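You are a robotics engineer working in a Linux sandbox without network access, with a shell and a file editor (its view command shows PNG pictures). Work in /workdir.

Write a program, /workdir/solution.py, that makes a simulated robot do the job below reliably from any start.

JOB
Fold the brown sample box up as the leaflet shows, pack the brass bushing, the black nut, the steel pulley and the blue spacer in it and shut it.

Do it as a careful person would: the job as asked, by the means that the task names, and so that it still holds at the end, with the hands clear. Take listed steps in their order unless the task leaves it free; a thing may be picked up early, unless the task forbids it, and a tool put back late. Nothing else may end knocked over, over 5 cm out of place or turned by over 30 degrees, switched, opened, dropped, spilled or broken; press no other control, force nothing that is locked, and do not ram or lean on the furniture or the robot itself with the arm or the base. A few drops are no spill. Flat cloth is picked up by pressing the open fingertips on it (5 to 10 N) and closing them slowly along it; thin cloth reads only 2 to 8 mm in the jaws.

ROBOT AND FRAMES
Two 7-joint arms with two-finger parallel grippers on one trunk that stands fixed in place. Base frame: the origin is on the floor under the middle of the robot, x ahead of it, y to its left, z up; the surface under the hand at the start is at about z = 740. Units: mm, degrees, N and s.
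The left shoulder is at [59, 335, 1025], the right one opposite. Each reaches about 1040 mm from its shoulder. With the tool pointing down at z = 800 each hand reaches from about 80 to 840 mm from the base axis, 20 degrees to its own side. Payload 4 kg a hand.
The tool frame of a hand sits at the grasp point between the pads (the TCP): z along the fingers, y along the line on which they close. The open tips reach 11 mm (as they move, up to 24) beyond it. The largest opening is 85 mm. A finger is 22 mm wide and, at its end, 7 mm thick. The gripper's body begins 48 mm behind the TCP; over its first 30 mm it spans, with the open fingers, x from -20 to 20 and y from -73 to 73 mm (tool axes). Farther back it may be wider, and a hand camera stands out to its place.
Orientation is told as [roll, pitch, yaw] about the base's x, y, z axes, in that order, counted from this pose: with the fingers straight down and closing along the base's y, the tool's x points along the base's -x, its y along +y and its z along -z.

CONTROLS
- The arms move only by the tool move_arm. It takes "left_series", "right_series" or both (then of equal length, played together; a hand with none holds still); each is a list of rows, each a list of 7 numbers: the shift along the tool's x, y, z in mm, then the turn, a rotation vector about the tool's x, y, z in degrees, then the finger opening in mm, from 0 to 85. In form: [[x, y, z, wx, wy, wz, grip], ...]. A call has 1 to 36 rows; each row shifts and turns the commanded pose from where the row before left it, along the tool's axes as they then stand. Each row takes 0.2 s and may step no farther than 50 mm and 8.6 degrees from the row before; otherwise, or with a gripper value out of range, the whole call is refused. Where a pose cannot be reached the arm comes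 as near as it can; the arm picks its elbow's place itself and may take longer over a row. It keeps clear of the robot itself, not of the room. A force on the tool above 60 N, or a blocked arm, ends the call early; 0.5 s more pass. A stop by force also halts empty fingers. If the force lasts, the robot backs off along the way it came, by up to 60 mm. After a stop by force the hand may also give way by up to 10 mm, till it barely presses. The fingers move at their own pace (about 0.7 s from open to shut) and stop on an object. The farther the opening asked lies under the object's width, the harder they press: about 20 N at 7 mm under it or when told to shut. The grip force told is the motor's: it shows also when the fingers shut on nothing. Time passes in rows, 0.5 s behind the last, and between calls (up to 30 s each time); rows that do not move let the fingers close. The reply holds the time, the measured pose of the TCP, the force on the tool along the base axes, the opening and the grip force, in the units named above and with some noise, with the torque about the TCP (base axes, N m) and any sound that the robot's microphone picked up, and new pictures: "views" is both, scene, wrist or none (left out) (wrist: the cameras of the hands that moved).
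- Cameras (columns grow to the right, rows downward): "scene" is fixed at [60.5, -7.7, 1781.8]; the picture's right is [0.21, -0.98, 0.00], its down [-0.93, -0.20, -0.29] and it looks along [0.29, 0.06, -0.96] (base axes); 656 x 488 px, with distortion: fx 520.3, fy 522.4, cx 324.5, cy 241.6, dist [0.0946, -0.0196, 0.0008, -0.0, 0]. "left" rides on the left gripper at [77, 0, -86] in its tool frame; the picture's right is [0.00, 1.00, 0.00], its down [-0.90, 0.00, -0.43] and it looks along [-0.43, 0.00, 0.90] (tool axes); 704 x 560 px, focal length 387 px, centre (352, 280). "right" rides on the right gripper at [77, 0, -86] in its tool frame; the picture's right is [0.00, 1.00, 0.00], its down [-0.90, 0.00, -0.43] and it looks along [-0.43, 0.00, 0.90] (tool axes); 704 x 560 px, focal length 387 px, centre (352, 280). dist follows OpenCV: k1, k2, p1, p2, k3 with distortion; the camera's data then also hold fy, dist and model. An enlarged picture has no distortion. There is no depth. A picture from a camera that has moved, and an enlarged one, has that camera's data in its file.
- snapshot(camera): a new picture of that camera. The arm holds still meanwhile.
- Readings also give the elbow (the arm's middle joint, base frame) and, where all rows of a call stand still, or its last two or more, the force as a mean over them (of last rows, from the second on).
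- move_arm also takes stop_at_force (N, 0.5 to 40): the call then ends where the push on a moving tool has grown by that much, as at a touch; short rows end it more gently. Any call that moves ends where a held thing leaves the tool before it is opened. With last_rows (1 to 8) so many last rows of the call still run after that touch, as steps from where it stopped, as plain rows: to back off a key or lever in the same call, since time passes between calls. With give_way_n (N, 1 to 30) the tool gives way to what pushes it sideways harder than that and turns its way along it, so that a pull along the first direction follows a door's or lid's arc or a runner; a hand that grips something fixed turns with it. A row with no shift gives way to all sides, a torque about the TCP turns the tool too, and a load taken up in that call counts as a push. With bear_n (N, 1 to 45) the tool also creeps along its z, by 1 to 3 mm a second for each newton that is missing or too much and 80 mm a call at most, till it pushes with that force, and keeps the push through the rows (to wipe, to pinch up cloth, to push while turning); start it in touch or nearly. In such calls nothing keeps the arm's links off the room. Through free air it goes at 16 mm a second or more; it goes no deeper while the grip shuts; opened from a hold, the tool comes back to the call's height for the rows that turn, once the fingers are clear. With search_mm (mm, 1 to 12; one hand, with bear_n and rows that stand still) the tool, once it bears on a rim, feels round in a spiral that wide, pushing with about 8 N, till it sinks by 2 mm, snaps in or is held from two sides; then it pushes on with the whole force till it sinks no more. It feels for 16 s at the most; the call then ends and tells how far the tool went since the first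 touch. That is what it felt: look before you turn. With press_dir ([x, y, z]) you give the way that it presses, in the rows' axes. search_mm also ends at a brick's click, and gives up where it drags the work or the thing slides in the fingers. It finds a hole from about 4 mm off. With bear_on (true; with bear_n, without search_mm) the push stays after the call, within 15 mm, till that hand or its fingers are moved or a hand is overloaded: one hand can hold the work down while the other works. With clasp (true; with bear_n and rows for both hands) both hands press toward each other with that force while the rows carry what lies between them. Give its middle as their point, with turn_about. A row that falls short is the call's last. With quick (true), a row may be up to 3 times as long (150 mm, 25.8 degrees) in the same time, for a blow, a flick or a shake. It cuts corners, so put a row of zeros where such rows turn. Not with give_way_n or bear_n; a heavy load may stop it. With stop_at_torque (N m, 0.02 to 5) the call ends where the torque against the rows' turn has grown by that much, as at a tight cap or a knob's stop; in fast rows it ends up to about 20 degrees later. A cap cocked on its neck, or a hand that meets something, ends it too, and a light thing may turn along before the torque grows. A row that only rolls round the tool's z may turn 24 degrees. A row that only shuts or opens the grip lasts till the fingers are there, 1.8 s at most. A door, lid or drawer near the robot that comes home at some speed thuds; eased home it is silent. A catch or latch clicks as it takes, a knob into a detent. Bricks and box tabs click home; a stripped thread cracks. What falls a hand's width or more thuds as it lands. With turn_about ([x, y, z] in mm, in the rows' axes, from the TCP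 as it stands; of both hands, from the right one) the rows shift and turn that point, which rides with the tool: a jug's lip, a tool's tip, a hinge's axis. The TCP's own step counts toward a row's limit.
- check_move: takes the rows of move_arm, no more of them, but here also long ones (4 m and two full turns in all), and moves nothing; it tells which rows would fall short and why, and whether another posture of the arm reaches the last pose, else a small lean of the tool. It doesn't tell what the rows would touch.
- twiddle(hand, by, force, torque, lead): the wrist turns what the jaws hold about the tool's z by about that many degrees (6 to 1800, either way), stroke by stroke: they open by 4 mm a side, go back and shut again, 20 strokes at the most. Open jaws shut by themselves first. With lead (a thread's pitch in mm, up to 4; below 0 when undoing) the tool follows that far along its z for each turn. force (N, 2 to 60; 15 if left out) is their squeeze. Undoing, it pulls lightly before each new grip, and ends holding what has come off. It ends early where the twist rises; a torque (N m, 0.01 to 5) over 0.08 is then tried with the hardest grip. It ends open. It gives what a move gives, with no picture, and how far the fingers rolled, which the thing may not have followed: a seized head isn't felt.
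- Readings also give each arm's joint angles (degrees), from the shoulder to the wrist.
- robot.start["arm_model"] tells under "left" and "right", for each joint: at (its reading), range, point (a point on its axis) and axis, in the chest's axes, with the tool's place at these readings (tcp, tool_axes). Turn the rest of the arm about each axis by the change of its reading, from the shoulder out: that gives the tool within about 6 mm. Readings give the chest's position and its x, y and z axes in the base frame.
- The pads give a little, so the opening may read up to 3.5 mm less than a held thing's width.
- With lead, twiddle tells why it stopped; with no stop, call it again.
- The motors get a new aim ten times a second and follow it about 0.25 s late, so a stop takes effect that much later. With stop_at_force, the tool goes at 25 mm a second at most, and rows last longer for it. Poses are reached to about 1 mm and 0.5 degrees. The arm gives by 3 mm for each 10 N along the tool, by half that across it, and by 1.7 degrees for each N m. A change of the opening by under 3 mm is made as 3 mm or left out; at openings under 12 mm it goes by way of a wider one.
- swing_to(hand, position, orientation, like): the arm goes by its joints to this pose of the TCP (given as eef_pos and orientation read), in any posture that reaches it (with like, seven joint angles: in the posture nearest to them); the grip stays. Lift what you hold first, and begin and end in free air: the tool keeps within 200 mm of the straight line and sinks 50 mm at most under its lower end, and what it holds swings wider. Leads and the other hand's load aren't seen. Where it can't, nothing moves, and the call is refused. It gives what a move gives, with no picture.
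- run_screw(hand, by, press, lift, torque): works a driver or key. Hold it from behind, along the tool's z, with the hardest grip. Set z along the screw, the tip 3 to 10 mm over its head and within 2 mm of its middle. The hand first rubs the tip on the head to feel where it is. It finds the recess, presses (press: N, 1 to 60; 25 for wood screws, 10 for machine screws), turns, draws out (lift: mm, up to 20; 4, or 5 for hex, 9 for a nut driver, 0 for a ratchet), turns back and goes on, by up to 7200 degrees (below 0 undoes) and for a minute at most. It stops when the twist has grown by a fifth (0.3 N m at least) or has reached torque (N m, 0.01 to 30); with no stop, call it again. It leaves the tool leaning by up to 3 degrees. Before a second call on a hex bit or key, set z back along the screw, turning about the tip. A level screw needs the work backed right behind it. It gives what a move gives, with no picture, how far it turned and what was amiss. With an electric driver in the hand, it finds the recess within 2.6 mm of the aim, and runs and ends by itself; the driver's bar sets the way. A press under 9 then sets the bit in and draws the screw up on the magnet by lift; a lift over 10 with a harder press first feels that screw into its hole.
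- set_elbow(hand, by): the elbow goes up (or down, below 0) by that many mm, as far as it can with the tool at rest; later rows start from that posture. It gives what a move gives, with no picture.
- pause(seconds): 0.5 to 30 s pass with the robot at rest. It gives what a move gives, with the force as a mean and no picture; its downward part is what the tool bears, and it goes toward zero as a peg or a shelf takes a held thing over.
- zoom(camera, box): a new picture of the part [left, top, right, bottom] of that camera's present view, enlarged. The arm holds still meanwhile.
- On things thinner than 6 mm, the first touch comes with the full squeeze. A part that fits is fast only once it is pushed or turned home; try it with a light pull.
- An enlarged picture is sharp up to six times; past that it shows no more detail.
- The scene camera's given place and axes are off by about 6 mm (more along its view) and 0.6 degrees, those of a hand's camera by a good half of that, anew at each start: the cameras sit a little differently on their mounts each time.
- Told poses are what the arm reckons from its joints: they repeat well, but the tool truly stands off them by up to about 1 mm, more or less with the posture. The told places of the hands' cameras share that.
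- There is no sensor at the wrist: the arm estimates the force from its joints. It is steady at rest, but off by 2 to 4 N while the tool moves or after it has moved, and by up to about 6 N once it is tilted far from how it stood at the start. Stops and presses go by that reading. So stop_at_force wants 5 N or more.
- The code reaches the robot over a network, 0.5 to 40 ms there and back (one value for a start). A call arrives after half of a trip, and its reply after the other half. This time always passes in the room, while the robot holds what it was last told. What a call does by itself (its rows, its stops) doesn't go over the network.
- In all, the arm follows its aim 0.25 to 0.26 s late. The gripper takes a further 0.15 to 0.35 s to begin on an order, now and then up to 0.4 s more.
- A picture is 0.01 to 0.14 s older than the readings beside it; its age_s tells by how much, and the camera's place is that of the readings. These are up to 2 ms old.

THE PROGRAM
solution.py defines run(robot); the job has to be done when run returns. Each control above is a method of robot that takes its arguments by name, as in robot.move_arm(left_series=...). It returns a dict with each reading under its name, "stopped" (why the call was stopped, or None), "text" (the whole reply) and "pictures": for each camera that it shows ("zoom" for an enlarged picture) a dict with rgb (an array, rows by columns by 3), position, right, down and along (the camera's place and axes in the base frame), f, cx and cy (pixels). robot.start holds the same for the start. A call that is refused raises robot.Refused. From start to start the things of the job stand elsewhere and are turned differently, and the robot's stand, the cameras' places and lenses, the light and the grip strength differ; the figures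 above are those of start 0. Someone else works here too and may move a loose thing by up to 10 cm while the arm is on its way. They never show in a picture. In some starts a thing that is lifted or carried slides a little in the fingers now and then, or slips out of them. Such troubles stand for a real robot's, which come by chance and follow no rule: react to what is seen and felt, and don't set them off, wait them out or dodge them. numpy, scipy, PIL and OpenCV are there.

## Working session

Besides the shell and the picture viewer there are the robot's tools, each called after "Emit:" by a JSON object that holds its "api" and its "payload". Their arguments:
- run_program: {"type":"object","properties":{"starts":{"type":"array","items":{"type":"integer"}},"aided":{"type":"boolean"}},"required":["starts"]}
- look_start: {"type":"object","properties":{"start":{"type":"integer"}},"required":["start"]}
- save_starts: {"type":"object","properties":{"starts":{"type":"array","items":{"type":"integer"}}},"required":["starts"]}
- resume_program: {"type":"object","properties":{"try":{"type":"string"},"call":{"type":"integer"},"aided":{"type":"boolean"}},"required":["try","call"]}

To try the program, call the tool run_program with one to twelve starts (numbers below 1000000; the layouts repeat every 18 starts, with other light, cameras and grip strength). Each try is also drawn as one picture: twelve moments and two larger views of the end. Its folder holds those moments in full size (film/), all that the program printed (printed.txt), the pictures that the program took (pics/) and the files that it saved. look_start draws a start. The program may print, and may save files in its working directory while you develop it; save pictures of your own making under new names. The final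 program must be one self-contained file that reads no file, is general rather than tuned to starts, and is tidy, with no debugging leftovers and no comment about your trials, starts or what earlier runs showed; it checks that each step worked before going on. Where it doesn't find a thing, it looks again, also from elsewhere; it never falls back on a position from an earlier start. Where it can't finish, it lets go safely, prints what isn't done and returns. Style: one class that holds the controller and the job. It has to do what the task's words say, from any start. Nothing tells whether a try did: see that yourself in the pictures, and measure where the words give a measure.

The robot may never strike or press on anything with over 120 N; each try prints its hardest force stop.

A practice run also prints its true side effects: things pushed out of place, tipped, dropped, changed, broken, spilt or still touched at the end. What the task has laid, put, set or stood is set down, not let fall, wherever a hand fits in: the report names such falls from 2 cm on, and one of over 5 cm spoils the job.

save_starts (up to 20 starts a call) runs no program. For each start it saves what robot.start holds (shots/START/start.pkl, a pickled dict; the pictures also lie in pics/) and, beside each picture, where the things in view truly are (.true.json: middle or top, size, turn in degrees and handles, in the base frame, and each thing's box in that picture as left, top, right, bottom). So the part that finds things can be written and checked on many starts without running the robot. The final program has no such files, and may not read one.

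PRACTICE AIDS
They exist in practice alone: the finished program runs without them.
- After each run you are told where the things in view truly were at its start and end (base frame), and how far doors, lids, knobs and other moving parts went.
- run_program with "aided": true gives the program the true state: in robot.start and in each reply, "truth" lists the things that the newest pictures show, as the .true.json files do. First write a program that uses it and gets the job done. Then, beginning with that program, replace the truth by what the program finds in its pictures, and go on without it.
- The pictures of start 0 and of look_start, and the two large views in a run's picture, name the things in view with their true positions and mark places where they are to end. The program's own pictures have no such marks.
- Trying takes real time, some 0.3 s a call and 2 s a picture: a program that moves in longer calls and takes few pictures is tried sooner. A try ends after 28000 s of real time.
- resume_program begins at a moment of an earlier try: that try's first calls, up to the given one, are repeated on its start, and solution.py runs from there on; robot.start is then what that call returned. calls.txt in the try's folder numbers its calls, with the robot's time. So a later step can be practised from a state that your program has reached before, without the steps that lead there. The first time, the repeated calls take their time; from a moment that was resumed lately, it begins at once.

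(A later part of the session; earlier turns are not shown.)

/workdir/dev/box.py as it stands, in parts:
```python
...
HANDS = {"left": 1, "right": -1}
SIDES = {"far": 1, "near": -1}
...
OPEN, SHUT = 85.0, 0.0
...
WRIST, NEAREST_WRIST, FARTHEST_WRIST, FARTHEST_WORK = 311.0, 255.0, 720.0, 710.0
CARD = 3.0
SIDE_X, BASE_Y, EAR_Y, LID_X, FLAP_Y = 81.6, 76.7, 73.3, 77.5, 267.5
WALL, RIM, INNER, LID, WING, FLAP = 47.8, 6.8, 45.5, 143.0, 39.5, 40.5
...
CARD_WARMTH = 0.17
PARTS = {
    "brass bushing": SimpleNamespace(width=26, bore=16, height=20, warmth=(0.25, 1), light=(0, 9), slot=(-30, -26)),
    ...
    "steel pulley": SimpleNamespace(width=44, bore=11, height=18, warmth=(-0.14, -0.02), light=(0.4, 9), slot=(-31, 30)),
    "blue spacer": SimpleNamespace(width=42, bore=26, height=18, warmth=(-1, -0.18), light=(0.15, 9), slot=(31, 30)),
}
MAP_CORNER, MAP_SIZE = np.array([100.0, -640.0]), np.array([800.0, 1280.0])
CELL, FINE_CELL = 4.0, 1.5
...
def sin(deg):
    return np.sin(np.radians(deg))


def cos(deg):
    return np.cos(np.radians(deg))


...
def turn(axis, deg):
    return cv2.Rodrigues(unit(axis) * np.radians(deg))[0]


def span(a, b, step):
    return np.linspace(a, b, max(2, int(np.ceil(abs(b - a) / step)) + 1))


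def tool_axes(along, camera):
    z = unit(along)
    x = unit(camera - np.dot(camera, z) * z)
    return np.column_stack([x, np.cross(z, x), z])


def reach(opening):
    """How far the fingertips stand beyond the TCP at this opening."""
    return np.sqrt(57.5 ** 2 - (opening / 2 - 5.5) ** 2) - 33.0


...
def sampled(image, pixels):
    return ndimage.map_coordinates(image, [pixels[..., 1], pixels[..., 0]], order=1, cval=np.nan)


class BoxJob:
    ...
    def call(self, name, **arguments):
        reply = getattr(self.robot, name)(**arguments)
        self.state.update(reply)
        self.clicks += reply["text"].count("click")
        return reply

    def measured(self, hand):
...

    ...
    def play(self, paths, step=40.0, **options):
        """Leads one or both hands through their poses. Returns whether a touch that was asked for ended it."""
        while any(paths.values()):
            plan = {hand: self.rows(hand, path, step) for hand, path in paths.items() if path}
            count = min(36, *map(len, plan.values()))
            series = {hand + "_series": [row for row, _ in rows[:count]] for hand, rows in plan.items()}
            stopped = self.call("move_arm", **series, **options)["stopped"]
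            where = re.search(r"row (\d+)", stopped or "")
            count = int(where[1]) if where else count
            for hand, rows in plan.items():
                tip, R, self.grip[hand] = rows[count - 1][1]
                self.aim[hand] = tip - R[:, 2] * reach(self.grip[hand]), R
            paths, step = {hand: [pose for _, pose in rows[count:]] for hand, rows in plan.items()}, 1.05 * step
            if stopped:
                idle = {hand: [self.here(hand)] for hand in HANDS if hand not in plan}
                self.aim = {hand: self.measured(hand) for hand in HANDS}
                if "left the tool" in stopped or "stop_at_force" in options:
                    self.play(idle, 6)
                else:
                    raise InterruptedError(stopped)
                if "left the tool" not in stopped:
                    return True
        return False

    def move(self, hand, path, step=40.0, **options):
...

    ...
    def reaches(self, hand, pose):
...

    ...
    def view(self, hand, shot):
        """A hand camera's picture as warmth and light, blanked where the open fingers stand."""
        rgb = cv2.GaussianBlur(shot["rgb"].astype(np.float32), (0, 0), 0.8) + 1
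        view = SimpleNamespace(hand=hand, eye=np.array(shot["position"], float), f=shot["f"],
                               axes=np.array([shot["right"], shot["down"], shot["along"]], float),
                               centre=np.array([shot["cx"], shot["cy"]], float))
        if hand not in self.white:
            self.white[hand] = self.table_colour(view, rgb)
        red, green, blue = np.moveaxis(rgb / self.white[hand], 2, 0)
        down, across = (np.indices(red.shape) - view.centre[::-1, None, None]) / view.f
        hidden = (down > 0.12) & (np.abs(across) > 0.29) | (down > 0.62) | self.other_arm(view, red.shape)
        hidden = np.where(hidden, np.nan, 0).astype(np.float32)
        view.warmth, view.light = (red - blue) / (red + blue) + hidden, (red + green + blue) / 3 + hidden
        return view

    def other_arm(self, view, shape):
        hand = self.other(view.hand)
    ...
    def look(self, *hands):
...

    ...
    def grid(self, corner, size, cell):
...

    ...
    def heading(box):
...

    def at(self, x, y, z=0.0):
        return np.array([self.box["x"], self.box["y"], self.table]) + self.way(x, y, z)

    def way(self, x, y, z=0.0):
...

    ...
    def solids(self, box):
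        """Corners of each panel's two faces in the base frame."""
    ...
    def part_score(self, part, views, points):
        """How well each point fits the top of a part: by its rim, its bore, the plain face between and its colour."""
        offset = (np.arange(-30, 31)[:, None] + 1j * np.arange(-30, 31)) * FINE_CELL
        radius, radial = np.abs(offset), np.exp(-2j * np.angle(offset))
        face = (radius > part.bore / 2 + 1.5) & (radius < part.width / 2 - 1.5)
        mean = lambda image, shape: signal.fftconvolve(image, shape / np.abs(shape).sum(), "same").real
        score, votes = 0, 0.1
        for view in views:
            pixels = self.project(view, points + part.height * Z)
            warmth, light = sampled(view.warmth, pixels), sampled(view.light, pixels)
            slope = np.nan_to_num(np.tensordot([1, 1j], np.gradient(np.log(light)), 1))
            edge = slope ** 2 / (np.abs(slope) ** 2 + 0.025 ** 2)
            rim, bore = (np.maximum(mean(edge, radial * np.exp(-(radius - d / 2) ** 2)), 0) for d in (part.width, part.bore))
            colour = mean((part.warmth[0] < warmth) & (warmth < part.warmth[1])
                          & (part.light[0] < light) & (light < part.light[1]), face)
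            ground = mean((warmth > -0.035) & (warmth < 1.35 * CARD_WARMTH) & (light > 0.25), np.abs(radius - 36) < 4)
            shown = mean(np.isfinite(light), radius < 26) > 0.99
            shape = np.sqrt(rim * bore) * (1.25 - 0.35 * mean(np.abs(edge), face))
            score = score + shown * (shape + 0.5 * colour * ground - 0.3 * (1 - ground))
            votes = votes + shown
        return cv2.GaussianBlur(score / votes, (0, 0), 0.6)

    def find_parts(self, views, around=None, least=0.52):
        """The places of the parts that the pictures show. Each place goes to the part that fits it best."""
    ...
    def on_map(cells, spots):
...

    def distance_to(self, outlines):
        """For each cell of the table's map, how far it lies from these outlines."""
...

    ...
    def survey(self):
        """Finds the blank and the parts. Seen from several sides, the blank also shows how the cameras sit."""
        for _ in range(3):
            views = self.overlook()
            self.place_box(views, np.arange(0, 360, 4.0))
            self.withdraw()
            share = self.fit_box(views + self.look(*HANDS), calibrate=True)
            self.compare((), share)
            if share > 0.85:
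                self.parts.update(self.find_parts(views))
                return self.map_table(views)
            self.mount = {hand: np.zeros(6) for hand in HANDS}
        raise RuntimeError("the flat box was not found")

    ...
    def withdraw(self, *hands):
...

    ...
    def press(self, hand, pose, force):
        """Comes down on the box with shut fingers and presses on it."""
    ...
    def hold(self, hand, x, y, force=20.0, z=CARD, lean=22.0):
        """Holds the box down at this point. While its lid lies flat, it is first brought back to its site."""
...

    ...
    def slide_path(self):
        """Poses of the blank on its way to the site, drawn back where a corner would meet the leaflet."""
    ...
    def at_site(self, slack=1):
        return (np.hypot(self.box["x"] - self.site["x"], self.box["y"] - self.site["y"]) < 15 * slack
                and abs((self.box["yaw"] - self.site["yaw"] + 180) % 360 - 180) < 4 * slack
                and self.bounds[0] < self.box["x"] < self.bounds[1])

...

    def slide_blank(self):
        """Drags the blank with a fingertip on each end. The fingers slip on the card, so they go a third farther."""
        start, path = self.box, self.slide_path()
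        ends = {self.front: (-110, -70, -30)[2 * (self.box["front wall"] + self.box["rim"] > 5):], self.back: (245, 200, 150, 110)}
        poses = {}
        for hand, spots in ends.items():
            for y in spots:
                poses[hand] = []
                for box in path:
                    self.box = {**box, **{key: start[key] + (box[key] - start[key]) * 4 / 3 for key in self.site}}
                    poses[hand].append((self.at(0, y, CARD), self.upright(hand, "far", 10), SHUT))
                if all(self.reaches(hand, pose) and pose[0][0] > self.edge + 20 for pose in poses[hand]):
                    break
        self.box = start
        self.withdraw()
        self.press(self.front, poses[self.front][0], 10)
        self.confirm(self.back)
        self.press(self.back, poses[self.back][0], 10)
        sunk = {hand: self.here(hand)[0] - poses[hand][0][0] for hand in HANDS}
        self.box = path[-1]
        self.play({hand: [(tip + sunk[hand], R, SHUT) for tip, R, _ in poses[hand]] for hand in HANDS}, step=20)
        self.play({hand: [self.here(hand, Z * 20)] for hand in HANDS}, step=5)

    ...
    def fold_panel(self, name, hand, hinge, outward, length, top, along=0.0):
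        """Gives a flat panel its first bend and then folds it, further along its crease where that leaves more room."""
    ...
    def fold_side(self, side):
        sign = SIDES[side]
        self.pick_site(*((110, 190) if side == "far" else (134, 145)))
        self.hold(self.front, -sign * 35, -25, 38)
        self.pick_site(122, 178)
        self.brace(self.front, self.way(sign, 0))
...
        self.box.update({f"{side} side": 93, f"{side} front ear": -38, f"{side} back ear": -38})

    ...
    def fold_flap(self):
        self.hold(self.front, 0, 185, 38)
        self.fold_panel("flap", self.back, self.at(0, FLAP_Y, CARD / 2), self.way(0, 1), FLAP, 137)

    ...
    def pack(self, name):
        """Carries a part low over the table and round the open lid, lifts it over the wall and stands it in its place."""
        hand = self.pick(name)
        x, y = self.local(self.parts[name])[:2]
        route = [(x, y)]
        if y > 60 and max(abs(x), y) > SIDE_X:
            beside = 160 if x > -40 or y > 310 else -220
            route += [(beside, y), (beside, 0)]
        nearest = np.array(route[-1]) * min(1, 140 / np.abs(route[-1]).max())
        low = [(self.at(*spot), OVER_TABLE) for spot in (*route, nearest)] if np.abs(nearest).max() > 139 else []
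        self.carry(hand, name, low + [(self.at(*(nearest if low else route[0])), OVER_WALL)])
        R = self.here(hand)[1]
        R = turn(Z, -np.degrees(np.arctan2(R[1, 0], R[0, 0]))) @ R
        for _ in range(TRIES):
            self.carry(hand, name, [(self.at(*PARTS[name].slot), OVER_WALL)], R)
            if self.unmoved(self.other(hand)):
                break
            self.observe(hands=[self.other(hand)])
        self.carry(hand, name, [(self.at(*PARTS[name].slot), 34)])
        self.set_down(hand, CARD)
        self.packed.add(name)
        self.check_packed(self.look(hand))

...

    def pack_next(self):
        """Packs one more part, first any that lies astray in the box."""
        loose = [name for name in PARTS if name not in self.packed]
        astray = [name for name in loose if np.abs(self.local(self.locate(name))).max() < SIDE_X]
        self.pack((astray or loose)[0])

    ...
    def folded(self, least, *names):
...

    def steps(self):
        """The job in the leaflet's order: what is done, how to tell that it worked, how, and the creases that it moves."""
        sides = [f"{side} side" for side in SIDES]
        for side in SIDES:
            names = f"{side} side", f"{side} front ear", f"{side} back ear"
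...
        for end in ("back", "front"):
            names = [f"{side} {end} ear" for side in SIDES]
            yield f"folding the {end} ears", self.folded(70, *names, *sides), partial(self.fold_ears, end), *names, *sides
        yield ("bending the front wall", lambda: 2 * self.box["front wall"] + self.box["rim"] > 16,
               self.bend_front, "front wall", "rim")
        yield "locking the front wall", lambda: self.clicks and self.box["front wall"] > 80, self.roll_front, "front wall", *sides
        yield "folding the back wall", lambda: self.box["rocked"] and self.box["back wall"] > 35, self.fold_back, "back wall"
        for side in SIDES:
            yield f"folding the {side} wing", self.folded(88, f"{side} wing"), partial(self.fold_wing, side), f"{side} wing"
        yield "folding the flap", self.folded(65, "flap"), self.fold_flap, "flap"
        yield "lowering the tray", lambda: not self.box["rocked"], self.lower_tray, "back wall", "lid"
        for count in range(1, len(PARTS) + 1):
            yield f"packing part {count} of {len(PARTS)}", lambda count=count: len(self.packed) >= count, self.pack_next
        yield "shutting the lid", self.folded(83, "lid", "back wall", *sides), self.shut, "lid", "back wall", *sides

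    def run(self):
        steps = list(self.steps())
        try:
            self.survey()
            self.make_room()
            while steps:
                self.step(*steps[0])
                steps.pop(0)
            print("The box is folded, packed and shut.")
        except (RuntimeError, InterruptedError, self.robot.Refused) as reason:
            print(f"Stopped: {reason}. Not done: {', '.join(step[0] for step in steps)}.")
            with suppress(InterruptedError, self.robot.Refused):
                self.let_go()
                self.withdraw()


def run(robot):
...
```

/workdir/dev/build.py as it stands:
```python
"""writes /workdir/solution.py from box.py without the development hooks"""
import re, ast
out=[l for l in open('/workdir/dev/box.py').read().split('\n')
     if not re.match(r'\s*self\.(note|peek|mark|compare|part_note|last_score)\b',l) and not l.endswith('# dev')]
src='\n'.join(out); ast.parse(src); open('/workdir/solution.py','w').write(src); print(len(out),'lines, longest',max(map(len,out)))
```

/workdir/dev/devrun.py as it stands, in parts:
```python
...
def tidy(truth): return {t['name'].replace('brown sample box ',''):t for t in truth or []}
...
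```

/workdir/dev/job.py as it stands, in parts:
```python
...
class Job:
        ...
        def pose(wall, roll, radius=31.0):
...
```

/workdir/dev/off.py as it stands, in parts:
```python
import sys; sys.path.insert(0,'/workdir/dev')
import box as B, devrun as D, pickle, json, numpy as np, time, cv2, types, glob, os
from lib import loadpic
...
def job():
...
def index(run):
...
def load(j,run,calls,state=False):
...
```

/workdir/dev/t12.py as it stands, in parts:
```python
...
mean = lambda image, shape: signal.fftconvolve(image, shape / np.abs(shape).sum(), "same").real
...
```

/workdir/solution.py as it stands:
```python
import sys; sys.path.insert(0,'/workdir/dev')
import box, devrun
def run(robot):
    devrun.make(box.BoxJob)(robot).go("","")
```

View /workdir/pics/a.png

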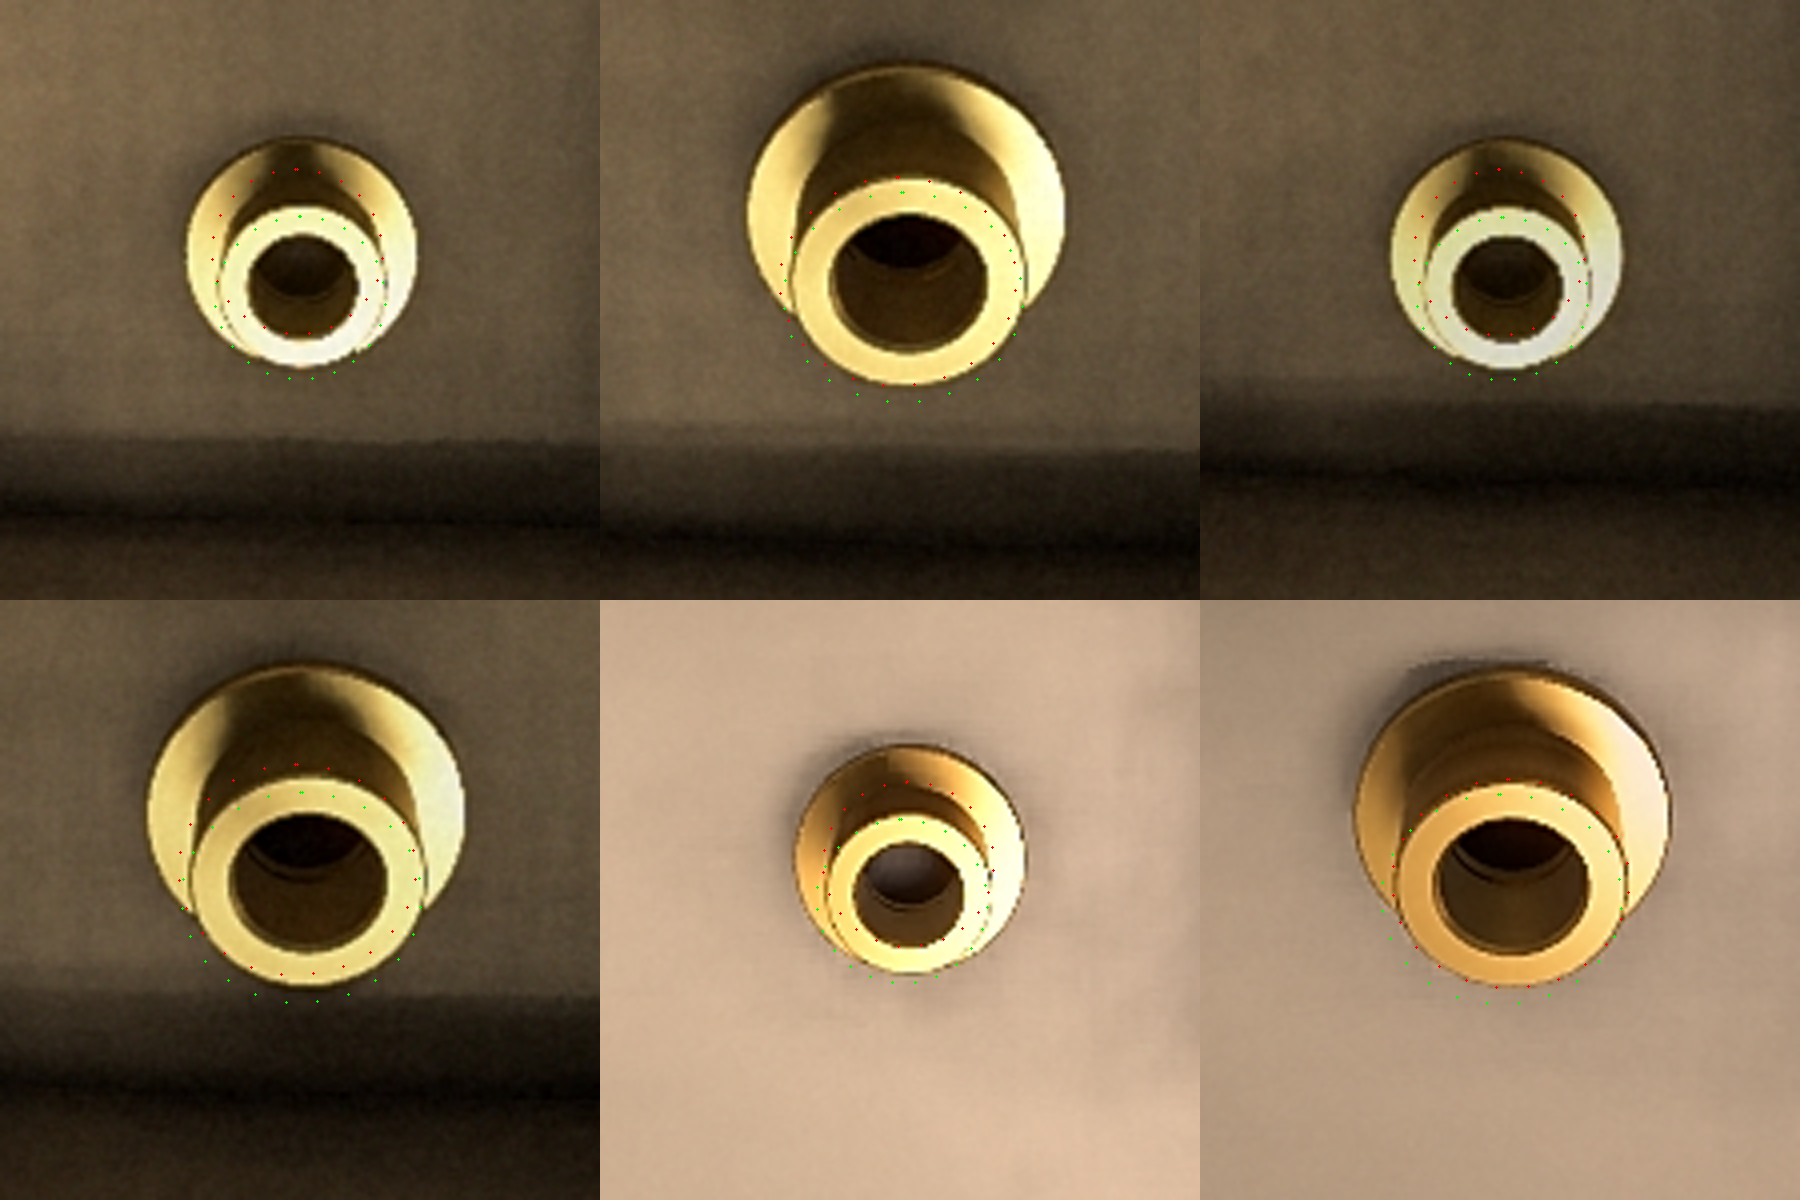

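```bash
cd /workdir/dev; cat > t16.py <<'E'
from off import *
import re
j=job(); D_=[]
for r in sorted(glob.glob('/workdir/runs/06[46]_start*')):
    I=index(r)
    for l in open(r+'/log.txt'):
        m=re.match(r'(\d+)\s+part (\S+) ',l)
        if not m: continue
        c=int(m[1]); n=[k for k in B.PARTS if k.endswith(m[2])][0]
        f,k=I[c]; d=pickle.load(open(k,'rb')); T=D.tidy(d['truth'])
        if n in T: D_.append((r,c,n))
pickle.dump(D_,open('closeups.pkl','wb')); print(len(D_))
E
python t16.py; cat > t17.py <<'E'
from off import *
import sys
j=job(); E={}
rng=np.random.default_rng(0)
for r,c,n in pickle.load(open('closeups.pkl','rb')):
    if len(sys.argv)>1 and sys.argv[1] not in n: continue
    V,T=load(j,r,[c],True); p=np.array(T[n]['centre'][:2],float); j.parts=dict.fromkeys(B.PARTS); q=p+rng.uniform(-5,5,2)
    f=j.find_parts(V,q).get(n); e=np.inf if f is None else np.linalg.norm(f-p)
    E.setdefault(n,[]).append((e,j.last_score[n]))
    if e>4.2 or j.last_score[n]<0.68: print(r[-11:],c,n,f is not None and f-p,j.last_score[n])
for n,e in E.items():
    e=np.array(e); print(n,len(e),'err mean %.2f max %.1f score min %.2f mean %.2f'%(e[:,0].mean(),e[:,0].max(),e[:,1].min(),e[:,1].mean()))
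E
time python t17.py
```

```text
162
064_start11 347 brass bushing [4.9 1.4] 0.69
064_start11 349 brass bushing [6.3 0.6] 0.71
064_start25 21 brass bushing [6.5 0.1] 0.8
064_start25 447 brass bushing [ 5.6 -0.2] 0.74
/066_start0 344 brass bushing [-2.  -4.6] 1.03
066_start12 33 brass bushing [ 4.2 -2. ] 1.03
066_start12 61 steel pulley [4.1 2.1] 1.14
066_start12 477 blue spacer [3.7 2.1] 1.06
066_start17 383 brass bushing [6.7 0.7] 0.65
066_start17 419 brass bushing [6.5 0.1] 0.61
066_start17 421 brass bushing [0.7 0.2] 0.64
/066_start2 436 blue spacer [11.1  1.2] 1.2
brass bushing 58 err mean 2.58 max 6.8 score min 0.61 mean 0.90
steel pulley 53 err mean 1.93 max 4.6 score min 0.80 mean 1.23
blue spacer 51 err mean 1.69 max 11.2 score min 0.95 mean 1.09
real	0m23.220s
user	0m43.957s
sys	0m0.532s
```

```bash
cd /workdir/dev; sed -i 's/part (\\S+) /part\\s+(\\S+) /' t16.py; python t16.py; python - <<'E'
s=open('box.py').read()
def rep(a,b,n=1):
    global s
    assert s.count(a)==n,(a,s.count(a)); s=s.replace(a,b)
rep('''            colour = mean((part.warmth[0] < warmth) & (warmth < part.warmth[1])
                          & (part.light[0] < light) & (light < part.light[1]), face)
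''','''            tinted = (part.warmth[0] < warmth) & (warmth < part.warmth[1]) & (part.light[0] < light) & (light < part.light[1])
            colour = mean(tinted | (sampled(view.glare, pixels) > 0.5) & (warmth * part.warmth[0] > 0), face)
''')
rep('''        return view

    def other_arm''','''        view.glare = np.float32(rgb.max(2) > 240)
        return view

    def other_arm''')
open('box_try.py','w').write(s)
E
sed -i 's/^import box as B,/import importlib,os; B=importlib.import_module(os.environ.get("MOD","box"))\nimport/' off.py; head -4 off.py; python t17.py; MOD=box_try python t17.py
```

```text
222
import sys; sys.path.insert(0,'/workdir/dev')
import importlib,os; B=importlib.import_module(os.environ.get("MOD","box"))
import devrun as D, pickle, json, numpy as np, time, cv2, types, glob, os
from lib import loadpic
064_start11 347 brass bushing [5.3 0.8] 0.72
064_start11 349 brass bushing [ 4.9 -0.6] 0.7
064_start25 21 brass bushing [6.1 0.3] 0.8
064_start25 447 brass bushing [ 5.9 -0.7] 0.75
/066_start0 344 brass bushing [-1.4 -4.3] 1.03
066_start12 33 brass bushing [ 3.9 -2. ] 1.05
066_start12 61 steel pulley [4.2 1.8] 1.13
066_start12 369 brass bushing [ 4.1 -1.4] 0.93
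066_start17 383 brass bushing [ 5.8 -0.2] 0.63
066_start17 385 brass bushing [ 1.9 -0.4] 0.66
066_start17 419 brass bushing [5.6 0.3] 0.6
066_start17 421 brass bushing [ 1.5 -0.6] 0.65
/066_start2 436 blue spacer [11.3  0.5] 1.2
brass bushing 58 err mean 2.58 max 6.2 score min 0.60 mean 0.91
black nut 60 err mean 1.94 max 4.1 score min 0.89 mean 1.04
steel pulley 53 err mean 1.99 max 4.6 score min 0.78 mean 1.23
blue spacer 51 err mean 1.70 max 11.3 score min 0.99 mean 1.09
/066_start0 344 brass bushing [-1.4 -4.3] 1.03
066_start12 33 brass bushing [ 3.9 -2. ] 1.07
066_start12 61 steel pulley [4.2 1.8] 1.13
066_start12 369 brass bushing [ 4.1 -1.4] 1.02
066_start17 419 brass bushing [5.6 0.3] 0.6
066_start17 421 brass bushing [ 1.5 -0.6] 0.66
/066_start2 436 blue spacer [11.3  0.5] 1.2
brass bushing 58 err mean 2.18 max 5.7 score min 0.60 mean 0.97
black nut 60 err mean 1.94 max 4.1 score min 0.89 mean 1.04
steel pulley 53 err mean 1.99 max 4.6 score min 1.13 mean 1.31
blue spacer 51 err mean 1.70 max 11.3 score min 0.99 mean 1.09
```

```bash
cd /workdir/dev; for th in 1.05 1.12; do python - $th <<'E'
import sys
s=open('box.py').read()
def rep(a,b,n=1):
    global s
    assert s.count(a)==n,(a,s.count(a)); s=s.replace(a,b)
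rep('''            colour = mean((part.warmth[0] < warmth) & (warmth < part.warmth[1])
                          & (part.light[0] < light) & (light < part.light[1]), face)
''','''            tinted = (part.warmth[0] < warmth) & (warmth < part.warmth[1]) & (light > part.light[0])
            colour = mean((tinted | (light > %s)) & (light < part.light[1]), face)
'''%sys.argv[1])
rep("light=(0.15, 9)","light=(0.15, 1)")
open('box_try.py','w').write(s)
E
echo $th; MOD=box_try python t17.py; done; cat t12.py t11.py | head -50
```

```text
1.05
/066_start0 344 brass bushing [-1.4 -4.3] 1.03
066_start12 33 brass bushing [ 3.9 -2. ] 1.07
066_start12 61 steel pulley [4.2 1.8] 1.13
066_start12 369 brass bushing [ 4.1 -1.4] 1.04
/066_start2 436 blue spacer [11.3  0.5] 1.2
brass bushing 58 err mean 2.12 max 4.5 score min 0.82 mean 1.00
black nut 60 err mean 1.94 max 4.1 score min 0.89 mean 1.04
steel pulley 53 err mean 1.99 max 4.6 score min 1.13 mean 1.31
blue spacer 51 err mean 1.75 max 11.3 score min 0.81 mean 1.07
1.12
/066_start0 344 brass bushing [-1.4 -4.3] 1.03
066_start12 33 brass bushing [ 3.9 -2. ] 1.07
066_start12 61 steel pulley [4.2 1.8] 1.13
066_start12 369 brass bushing [ 4.1 -1.4] 1.04
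/066_start2 436 blue spacer [11.3  0.5] 1.2
brass bushing 58 err mean 2.11 max 4.5 score min 0.81 mean 0.98
black nut 60 err mean 1.94 max 4.1 score min 0.89 mean 1.04
steel pulley 53 err mean 1.99 max 4.6 score min 1.13 mean 1.31
blue spacer 51 err mean 1.75 max 11.3 score min 0.81 mean 1.07
from off import *
from scipy import signal
rows=pickle.load(open('/tmp/rows.pkl','rb'))
offset = (np.arange(-30, 31)[:, None] + 1j * np.arange(-30, 31)) * 1.5
radius, radial = np.abs(offset), np.exp(-2j * np.angle(offset))
mean = lambda image, shape: signal.fftconvolve(image, shape / np.abs(shape).sum(), "same").real
D_=np.hypot(*(np.indices((88,88))-44))*1.5
for flat,nl in ((0,.7),):
  R={n:[] for n in B.PARTS}
  for run,c,n,d,z,warmth,light in rows:
    part=B.PARTS[n]; hi=nl if 'nut' in n else part.light[1]
    face = (radius > part.bore / 2 + 1.5) & (radius < part.width / 2 - 1.5)
    slope = np.nan_to_num(np.tensordot([1, 1j], np.gradient(np.log(light)), 1))
    edge = slope ** 2 / (np.abs(slope) ** 2 + 0.025 ** 2)
    rim, bore = (np.maximum(mean(edge, radial * np.exp(-(radius - d / 2) ** 2)), 0) for d in (part.width, part.bore))
    colour = mean((part.warmth[0] < warmth) & (warmth < part.warmth[1]) & (part.light[0] < light) & (light < hi), face)
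    ground = mean((warmth > -0.035) & (warmth < 1.35 * .17) & (light > 0.25), np.abs(radius - 36) < 4)
    sm=mean(np.abs(edge),face)
    sc=cv2.GaussianBlur(np.sqrt(rim*bore)*(1.25-.35*sm)+.5*colour*ground-.3*(1-ground),(0,0),.6)/1.1
    k=np.unravel_index(sc.argmax(),sc.shape)
    R[n].append((D_[k],sc.max(),sc[D_<5].max()-sc[D_>8].max(),run,c,z))
  print(flat,nl)
  for n,r in R.items():
    a=np.array([x[:3] for x in r]); print('  ',n,len(r),'err',np.sort(a[:,0])[-4:],'score',np.sort(a[:,1])[:4]*100,'margin',np.sort(a[:,2])[:4]*100,[x[3:] for x in sorted(r,key=lambda x:x[2])[:2]])
# regression: part detection on every stored close/station picture with truth
from off import *
from scipy import signal
import itertools
j=job(); rows=[]
offset = (np.arange(-30, 31)[:, None] + 1j * np.arange(-30, 31)) * 1.5
radius, radial = np.abs(offset), np.exp(-2j * np.angle(offset))
mean = lambda image, shape: signal.fftconvolve(image, shape / np.abs(shape).sum(), "same").real
for run in sorted(glob.glob('/workdir/runs/05[7-9]_*')+glob.glob('/workdir/runs/06*')):
    I=index(run)
    for c in I:
        V,T=load(j,run,[c],True); v=V[0]
        for n,part in B.PARTS.items():
            if n not in T: continue
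            t=np.array(T[n]['centre'][:2]); 
            if T[n]['centre'][2]>756: continue
            d=np.linalg.norm(v.eye-T[n]['centre'])
            if d>290: continue
            points=j.grid(t-66,(132,132),1.5)
            px=j.project(v,points+part.height*B.Z); warmth,light=B.sampled(v.warmth,px),B.sampled(v.light,px)
            if mean(np.isfinite(light),radius<32)[44,44]<0.99: continue
            rows.append((run[-11:],c,n,d,T[n]['centre'][2],warmth,light))
pickle.dump(rows,open('/tmp/rows.pkl','wb')); print(len(rows))
```

```bash
cd /workdir/dev; python - <<'E'
s=open('box.py').read()
def rep(a,b,n=1):
    global s
    assert s.count(a)==n,(a,s.count(a)); s=s.replace(a,b)
rep('''            colour = mean((part.warmth[0] < warmth) & (warmth < part.warmth[1])
                          & (part.light[0] < light) & (light < part.light[1]), face)
''','''            colour = mean(within(warmth, part.warmth) & within(light, part.light) | part.metal & (light > 1.1), face)
''')
rep('''            ground = mean((warmth > -0.035) & (warmth < 1.35 * CARD_WARMTH) & (light > 0.25), np.abs(radius - 36) < 4)''',
'''            ground = mean(within(warmth, (-0.035, 1.35 * CARD_WARMTH)) & (light > 0.25), np.abs(radius - 36) < 4)''')
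rep('''def tool_axes(''','''def within(value, bounds):
    return (bounds[0] < value) & (value < bounds[1])


def tool_axes(''')
rep('self.bounds[0] < self.box["x"] < self.bounds[1])','within(self.box["x"], self.bounds))')
a=s.index('PARTS = {'); b=s.index('MAP_CORNER, MAP_SIZE =')
s=s[:a]+'''Part = namedtuple("Part", "width bore height warmth light metal slot")
PARTS = {
    "brass bushing": Part(26, 16, 20, warmth=(0.25, 1), light=(0, 9), metal=True, slot=(-30, -26)),
    "black nut": Part(40, 20, 17, warmth=(-0.25, -0.03), light=(0, 0.7), metal=False, slot=(30, -26)),
    "steel pulley": Part(44, 11, 18, warmth=(-0.14, -0.02), light=(0.4, 9), metal=True, slot=(-31, 30)),
    "blue spacer": Part(42, 26, 18, warmth=(-1, -0.18), light=(0.15, 9), metal=False, slot=(31, 30)),
}
'''+s[b:]
rep("import re\n","import re\nfrom collections import namedtuple\n")
open('box.py','w').write(s)
E
cat > t18.py <<'E'
from off import *
j=job()
for r in sorted(glob.glob('/workdir/runs/06[146]_start*')):
    I=index(r); K=sorted(I); d=pickle.load(open(I[K[6]][1],'rb')); j.mount=d['mount']; j.white=d['white']
    V,T=load(j,r,K[:4]); j.parts=dict.fromkeys(B.PARTS); F=j.find_parts(V)
    print(r[-11:],[(round(float(np.linalg.norm(F[n]-T[n]['centre'][:2]))) if n in F and n in T else None, j.last_score[n]) for n in B.PARTS])
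E
python t17.py; python t18.py; MOD=box_v4 python t18.py | awk '{print $2,$3,$6,$7}' | tr '\n' ' '
```

```text
/066_start0 344 brass bushing [-1.4 -4.3] 1.03
066_start12 33 brass bushing [ 3.9 -2. ] 1.07
066_start12 61 steel pulley [4.2 1.8] 1.13
066_start12 369 brass bushing [ 4.1 -1.4] 1.04
/066_start2 436 blue spacer [11.3  0.5] 1.2
brass bushing 58 err mean 2.11 max 4.5 score min 0.82 mean 0.99
black nut 60 err mean 1.94 max 4.1 score min 0.89 mean 1.04
steel pulley 53 err mean 1.99 max 4.6 score min 1.13 mean 1.31
blue spacer 51 err mean 1.70 max 11.3 score min 0.99 mean 1.09
061_start19 [(2, 1.1), (2, 1.08), (1, 1.34), (1, 1.21)]
061_start22 [(2, 1.09), (2, 1.03), (1, 1.39), (2, 1.28)]
061_start24 [(2, 1.08), (1, 0.98), (1, 1.26), (2, 1.07)]
061_start25 [(3, 0.95), (2, 1.01), (1, 1.31), (1, 1.18)]
061_start27 [(0, 1.01), (1, 0.98), (0, 1.37), (2, 1.13)]
061_start32 [(1, 0.87), (2, 1.09), (2, 1.18), (1, 1.14)]
064_start10 [(1, 1.11), (1, 1.02), (0, 1.29), (1, 1.22)]
064_start11 [(2, 1.04), (1, 1.05), (1, 1.4), (0, 1.14)]
064_start17 [(0, 0.94), (1, 1.05), (1, 1.26), (2, 1.15)]
064_start19 [(2, 1.12), (2, 1.08), (1, 1.35), (1, 1.2)]
064_start25 [(3, 0.93), (2, 1.04), (1, 1.33), (1, 1.19)]
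064_start32 [(4, 0.89), (2, 1.05), (2, 1.2), (1, 1.15)]
/066_start0 [(1, 1.04), (1, 1.04), (0, 1.21), (2, 1.13)]
066_start12 [(1, 0.84), (2, 0.98), (4, 1.42), (5, 1.1)]
066_start15 [(2, 0.98), (2, 1.01), (1, 1.37), (0, 1.23)]
066_start16 [(1, 0.91), (0, 0.98), (1, 1.22), (1, 1.18)]
066_start17 [(0, 0.96), (3, 1.03), (1, 1.21), (2, 1.18)]
/066_start2 [(3, 1.07), (2, 0.95), (2, 1.22), (3, 1.19)]
/066_start3 [(1, 1.0), (1, 1.1), (2, 1.37), (1, 1.13)]
/066_start5 [(0, 1.06), (2, 1.05), (0, 1.23), (1, 1.21)]
[(2, 1.1), (1, 0.9), [(2, 1.09), (1, 1.39), [(7, 0.69), (1, 1.26), [(3, 0.81), (1, 1.31), [(0, 1.01), (0, 1.37), [(1, 0.87), (2, 1.18), [(1, 1.11), (0, 1.29), [(2, 0.63), (1, 1.4), [(2, 0.85), (1, 1.26), [(2, 1.12), (1, 0.9), [(3, 0.78), (1, 1.33), [(4, 0.89), (2, 1.2), [(1, 1.04), (0, 1.21), [(1, 0.84), (4, 1.42), [(2, 0.98), (1, 1.37), [(1, 0.91), (1, 1.22), [(0, 0.86), (1, 1.21), [(3, 0.84), (2, 1.22), [(1, 1.0), (2, 1.23), [(0, 1.06), (0, 1.23), 
```

```bash
cd /workdir/dev; python - <<'E'
s=open('box.py').read()
def rep(a,b,n=1):
    global s
    assert s.count(a)==n,(a,s.count(a)); s=s.replace(a,b)
# resync after a pose out of reach
rep('''            stopped = self.call("move_arm", **series, **options)["stopped"]
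            where = re.search(r"row (\\d+)", stopped or "")
''','''            reply = self.call("move_arm", **series, **options)
            stopped = reply["stopped"]
            where = re.search(r"row (\\d+)", stopped or "")
''')
rep('''                self.aim[hand] = tip - R[:, 2] * reach(self.grip[hand]), R
            paths''','''                self.aim[hand] = tip - R[:, 2] * reach(self.grip[hand]), R
                if f"{hand} hand out of reach" in reply["text"]:
                    self.aim[hand] = self.measured(hand)
            paths''')
# slide without rolling the tools
a=s.index('    def slide_blank(self):'); b=s.index('        self.withdraw()\n        self.press(self.front, poses')
s=s[:a]+'''    def slide_blank(self):
        """Drags the blank with a fingertip on each end. The fingers slip on the card, so they go a third farther."""
        path = self.slide_path()
        farther = [{key: self.box[key] + (box[key] - self.box[key]) * 4 / 3 for key in self.site} for box in path]
        bent = self.box["front wall"] + self.box["rim"] > 5
        poses = {}
        for hand, spots in ((self.front, [-10] if bent else [-110, -70, -30]), (self.back, [245, 200, 150, 110])):
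            R = tool_axes(-Z * cos(10) - HANDS[hand] * Y * sin(10), X)
            for y in spots:
                poses[hand] = [(self.at(0, y, CARD, box), R, SHUT) for box in farther]
                if all(self.reaches(hand, pose) and pose[0][0] > self.edge + 20 for pose in poses[hand]):
                    break
'''+s[b:]
rep('''    def at(self, x, y, z=0.0):
        return np.array([self.box["x"], self.box["y"], self.table]) + self.way(x, y, z)
''','''    def at(self, x, y, z=0.0, box=None):
        box = box or self.box
        return np.array([box["x"], box["y"], self.table]) + self.heading(box) @ [x, y, z]
''')
rep("self.hold(self.front, -sign * 35, -25, 38)","self.hold(self.front, -sign * 35, -25, 34)")
open('box.py','w').write(s)
E
python build.py; awk 'length>120{print FILENAME": "FNR": "$0}' box.py | cut -c1-170; grep -n "out of reach" /workdir/runs/066_start17/log.txt | head -2; python -m pyflakes /workdir/solution.py 2>&1 | head
```

```text
1133 lines, longest 130
box.py: 305:         spine = [(tip - R[:, 2] * d, np.interp(d, [0, 40, 85], [20 + self.grip[hand] / 2, 45, 70])) for d in range(0, 380, 10)]
box.py: 378:                 cast = [view.eye + (s - view.eye) * (self.table - view.eye[2]) / (s[:, 2:] - view.eye[2]) for s in solids]
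box.py: 473:             rim, bore = (np.maximum(mean(edge, radial * np.exp(-(radius - d / 2) ** 2)), 0) for d in (part.width, part.bore))
box.py: 484:         points = self.grid(MAP_CORNER, MAP_SIZE, FINE_CELL) if around is None else self.grid(around - 160, (320, 320), FINE_CELL)
box.py: 537:         self.edge, self.far_limit = depths[depths < middle].max(initial=150), depths[depths > middle].min(initial=FARTHEST_WORK)
box.py: 545:         """Picks the site for work that needs so much table on the near side of the box's middle and so much beyond it."""
box.py: 651:             opening = self.grip[hand] if self.state[hand + "_width"] < 2 else min(self.state[hand + "_width"] + 14, OPEN)
box.py: 719:             gaps += [*self.on_map(low, fingers) - 8, *self.on_map(tall, [spot - 60 * y, spot + 60 * y, spot + 85 * x]) - 15]
box.py: 722:         choices = [turn(Z, a) @ tool_axes(-Z, X) for a in range(-90, 91, 30)] + [tool_axes(-Z * cos(16) - X * sin(16), X)]
box.py: 784:         return self.distance_to([work] + [solid for box in self.slide_path() for solid in self.solids(box).values()]) - 45
box.py: 873:         self.move(hand, [arc(a, squeeze) for a in span(top, top / 2, np.degrees(5 / length))] + [arc(top / 2, -10)], step=6)
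box.py: 913:         self.fold_panel(f"{side} side", self.back, self.at(sign * SIDE_X, -12, CARD / 2), self.way(sign, 0), WALL, 174, 47)
box.py: 974:         swings = [turn(np.cross(Z, self.way(0, -1)), 88 - a) for a in span(np.clip(self.box["front wall"] - 10, 35, 80), 88, 4)]
box.py: 1007:         self.fold_panel("back wall", self.front, self.at(0, BASE_Y, CARD / 2), self.way(0, -1), 2 * BASE_Y + CARD / 2, 93)
box.py: 1013:         self.fold_panel(f"{side} wing", hand, self.at(sign * LID_X, cracked, CARD / 2), self.way(sign, 0), WING, 165, along)
box.py: 1046:         """Carries a part low over the table and round the open lid, lifts it over the wall and stands it in its place."""
box.py: 1116:         """The job in the leaflet's order: what is done, how to tell that it worked, how, and the creases that it moves."""
box.py: 1123:             yield f"folding the {end} ears", self.folded(70, *names, *sides), partial(self.fold_ears, end), *names, *sides
box.py: 1126:         yield "locking the front wall", lambda: self.clicks and self.box["front wall"] > 80, self.roll_front, "front wall", *sides
box.py: 1127:         yield "folding the back wall", lambda: self.box["rocked"] and self.box["back wall"] > 35, self.fold_back, "back wall"
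box.py: 1129:             yield f"folding the {side} wing", self.folded(88, f"{side} wing"), partial(self.fold_wing, side), f"{side} wing"
75:  !365  left hand out of reach, approached as far as the arm can: row 19 (row 19: joint 4 at its end (1 is at the shoulder); short by 20.0 mm and 0.0 degrees)
98:  !449  left hand out of reach, approached as far as the arm can: row 18 (row 18: joint 4 at its end (1 is at the shoulder); short by 16.0 mm and 0.0 degrees)
python3.13: No module named pyflakes
```

```bash
cd /workdir/dev; python - <<'E'
s=open('box.py').read()
def rep(a,b,n=1):
    global s
    assert s.count(a)==n,(a,s.count(a)); s=s.replace(a,b)
a=s.index('        self.packed.add(name)\n        self.check_packed'); b=s.index('    def pack_next(self):')
s=s[:a]+'''        self.check_packed(self.look(hand), name)

    def check_packed(self, views, name):
        """Counts the part as packed if it shows in its place, and no longer any that clearly shows out of its own."""
        slots = {other: self.at(*PARTS[other].slot)[:2] for other in self.packed | {name}}
        self.parts.update(slots)
        middle = self.at(0, 0)[:2]
        self.parts[name] = self.find_parts(views, middle).get(name)
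        self.parts.update({other: spot for other, spot in self.find_parts(views, middle, 0.7).items() if other in slots})
        self.packed = {other for other, slot in slots.items()
                       if self.parts[other] is not None and np.linalg.norm(self.parts[other] - slot) < 11}
        print("   ", self.last_score[name], self.packed)  # dev

'''+s[b:]
rep('''        spine = [(tip - R[:, 2] * d, np.interp(d, [0, 40, 85], [20 + self.grip[hand] / 2, 45, 70])) for d in range(0, 380, 10)]
''','''        radii = [20 + self.grip[hand] / 2, 45, 70]
        spine = [(tip - R[:, 2] * d, np.interp(d, [0, 40, 85], radii)) for d in range(0, 380, 10)]
''')
rep('''                cast = [view.eye + (s - view.eye) * (self.table - view.eye[2]) / (s[:, 2:] - view.eye[2]) for s in solids]
''','''                rays = [solid - view.eye for solid in solids]
                cast = [view.eye + ray * (self.table - view.eye[2]) / ray[:, 2:] for ray in rays]
''')
rep('''            rim, bore = (np.maximum(mean(edge, radial * np.exp(-(radius - d / 2) ** 2)), 0) for d in (part.width, part.bore))
''','''            rim, bore = (np.maximum(mean(edge, ring), 0) for ring in rings)
''')
rep('''        face = (radius > part.bore / 2 + 1.5) & (radius < part.width / 2 - 1.5)
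''','''        rings = [radial * np.exp(-(radius - diameter / 2) ** 2) for diameter in (part.width, part.bore)]
        face = within(radius, (part.bore / 2 + 1.5, part.width / 2 - 1.5))
''')
rep('''        points = self.grid(MAP_CORNER, MAP_SIZE, FINE_CELL) if around is None else self.grid(around - 160, (320, 320), FINE_CELL)
''','''        corner, size = (MAP_CORNER, MAP_SIZE) if around is None else (around - 160, (320, 320))
        points = self.grid(corner, size, FINE_CELL)
''')
rep('''        self.edge, self.far_limit = depths[depths < middle].max(initial=150), depths[depths > middle].min(initial=FARTHEST_WORK)
''','''        self.edge = depths[depths < middle].max(initial=150)
        self.far_limit = depths[depths > middle].min(initial=FARTHEST_WORK)
''')
rep('''"""Picks the site for work that needs so much table on the near side of the box's middle and so much beyond it."""''',
'''"""Picks the site for work that needs so much table before the box's middle and so much room beyond it."""''')
rep('''            opening = self.grip[hand] if self.state[hand + "_width"] < 2 else min(self.state[hand + "_width"] + 14, OPEN)
''','''            width = self.state[hand + "_width"]
            opening = self.grip[hand] if width < 2 else min(width + 14, OPEN)
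''')
rep('''            gaps += [*self.on_map(low, fingers) - 8, *self.on_map(tall, [spot - 60 * y, spot + 60 * y, spot + 85 * x]) - 15]
''','''            body = [spot - 60 * y, spot + 60 * y, spot + 85 * x]
            gaps += [*self.on_map(low, fingers) - 8, *self.on_map(tall, body) - 15]
''')
rep('''        choices = [turn(Z, a) @ tool_axes(-Z, X) for a in range(-90, 91, 30)] + [tool_axes(-Z * cos(16) - X * sin(16), X)]
''','''        choices = [turn(Z, a) @ tool_axes(-Z, X) for a in range(-90, 91, 30)]
        choices.append(tool_axes(-Z * cos(16) - X * sin(16), X))
''')
rep('''        return self.distance_to([work] + [solid for box in self.slide_path() for solid in self.solids(box).values()]) - 45
''','''        swept = [solid for box in self.slide_path() for solid in self.solids(box).values()]
        return self.distance_to([work, *swept]) - 45
''')
rep('''        self.move(hand, [arc(a, squeeze) for a in span(top, top / 2, np.degrees(5 / length))] + [arc(top / 2, -10)], step=6)
''','''        back = [arc(a, squeeze) for a in span(top, top / 2, np.degrees(5 / length))]
        self.move(hand, back + [arc(top / 2, -10)], step=6)
''')
rep('''        self.fold_panel(f"{side} side", self.back, self.at(sign * SIDE_X, -12, CARD / 2), self.way(sign, 0), WALL, 174, 47)
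''','''        hinge = self.at(sign * SIDE_X, -12, CARD / 2)
        self.fold_panel(f"{side} side", self.back, hinge, self.way(sign, 0), WALL, top=174, along=47)
''')
rep('''        swings = [turn(np.cross(Z, self.way(0, -1)), 88 - a) for a in span(np.clip(self.box["front wall"] - 10, 35, 80), 88, 4)]
''','''        first = np.clip(self.box["front wall"] - 10, 35, 80)
        swings = [turn(np.cross(Z, self.way(0, -1)), 88 - a) for a in span(first, 88, 4)]
''')
rep('''        self.fold_panel("back wall", self.front, self.at(0, BASE_Y, CARD / 2), self.way(0, -1), 2 * BASE_Y + CARD / 2, 93)
''','''        hinge = self.at(0, BASE_Y, CARD / 2)
        self.fold_panel("back wall", self.front, hinge, self.way(0, -1), 2 * BASE_Y + CARD / 2, top=93)
''')
rep('''        self.fold_panel(f"{side} wing", hand, self.at(sign * LID_X, cracked, CARD / 2), self.way(sign, 0), WING, 165, along)
''','''        hinge = self.at(sign * LID_X, cracked, CARD / 2)
        self.fold_panel(f"{side} wing", hand, hinge, self.way(sign, 0), WING, top=165, along=along)
''')
rep("self.way(0, 1), FLAP, 137)","self.way(0, 1), FLAP, top=137)")
rep('''"""Carries a part low over the table and round the open lid, lifts it over the wall and stands it in its place."""''',
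'''"""Carries a part low round the open lid, lifts it over the wall and stands it in its place."""''')
a=s.index('    def steps(self):'); b=s.index('    def run(self):')
s=s[:a]+'''    def steps(self):
        """The job in the leaflet's order: each step's name, its test, its action and the creases measured after it."""
        sides = [f"{side} side" for side in SIDES]
        for side in SIDES:
            names = f"{side} side", f"{side} front ear", f"{side} back ear"
            yield f"folding the {side} side", self.folded(88, names[0]), partial(self.fold_side, side), *names
        for end in ("back", "front"):
            names = [f"{side} {end} ear" for side in SIDES] + sides
            yield f"folding the {end} ears", self.folded(70, *names), partial(self.fold_ears, end), *names
        yield ("bending the front wall", lambda: 2 * self.box["front wall"] + self.box["rim"] > 16,
               self.bend_front, "front wall", "rim")
        yield ("locking the front wall", lambda: self.clicks and self.box["front wall"] > 80,
               self.roll_front, "front wall", *sides)
        yield ("folding the back wall", lambda: self.box["rocked"] and self.box["back wall"] > 35,
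               self.fold_back, "back wall")
        for side in SIDES:
            name = f"{side} wing"
            yield f"folding the {name}", self.folded(88, name), partial(self.fold_wing, side), name
        yield "folding the flap", self.folded(65, "flap"), self.fold_flap, "flap"
        yield "lowering the tray", lambda: not self.box["rocked"], self.lower_tray, "back wall", "lid"
        for count in range(1, len(PARTS) + 1):
            yield f"packing part {count}", lambda count=count: len(self.packed) >= count, self.pack_next
        yield "shutting the lid", self.folded(83, "lid", "back wall", *sides), self.shut, "lid", "back wall", *sides

'''+s[b:]
open('box.py','w').write(s)
E
python build.py; awk 'length>120{print FNR": "$0}' box.py | cut -c1-170; cat > t19.py <<'E'
from off import *
import re
j=job()
for r in sorted(glob.glob('/workdir/runs/06[46]_start*')):
    I=index(r); out=[]; n=None; packing=False; packed=set()
    for l in open(r+'/log.txt'):
        packing|='packing' in l
        m=re.match(r'(\d+)\s+part\s+(\S+) ',l)
        if m: n=[k for k in B.PARTS if k.endswith(m[2])][0]
        m=re.match(r'(\d+) down',l)
        if m and packing:
            c=min(k for k in I if k>int(m[1])); V,T=load(j,r,[c],True); j.packed=set(packed); j.parts=dict.fromkeys(B.PARTS)
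            import io,contextlib
            with contextlib.redirect_stdout(io.StringIO()): j.check_packed(V,n)
            out.append(f"{n[-3:]} {j.last_score[n]} {len(j.packed)}"); packed=set(j.packed)
    print(r[-11:],out)
E
python t19.py
```

```text
1151 lines, longest 121
1087:         self.parts.update({other: spot for other, spot in self.find_parts(views, middle, 0.7).items() if other in slots})
064_start10 ['ing 1.05 1', 'nut 1.06 2', 'ley 1.39 3', 'cer 1.34 4']
064_start11 ['ing 0.98 1', 'nut 1.05 2', 'ley 1.39 3', 'cer 1.39 4']
064_start17 []
064_start19 ['ing 1.03 1', 'nut 1.02 2', 'ley 1.37 3', 'cer 1.3 4']
064_start25 ['ing 1.0 1', 'nut 0.97 2', 'ley 1.37 3', 'cer 1.28 4']
064_start32 ['ing 1.01 1', 'nut 1.01 2', 'ley 1.43 3', 'cer 1.38 4']
/066_start0 ['ing 1.07 1', 'nut 1.11 2', 'ley 1.33 3', 'cer 1.34 4']
066_start12 ['ing 1.07 1', 'nut 1.05 2', 'ley 1.27 3', 'cer 1.34 4']
066_start15 ['ing 1.03 1', 'nut 1.01 2', 'ley 1.24 3', 'cer 1.29 4']
066_start16 ['ing 0.98 1', 'nut 1.07 2', 'ley 1.3 3', 'cer 1.37 4']
066_start17 ['ing 1.04 0', 'ing 1.02 1', 'nut 1.08 1', 'nut 1.07 2', 'ley 1.38 3', 'cer 1.35 4']
/066_start2 ['ing 1.08 1', 'nut 1.02 2', 'ley 1.21 3', 'cer 1.35 4']
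/066_start3 ['ing 1.02 1', 'nut 1.04 2', 'ley 1.41 3', 'cer 1.34 4']
/066_start5 ['ing 1.0 1', 'nut 0.99 2', 'ley 1.34 3', 'cer 1.42 4']
```

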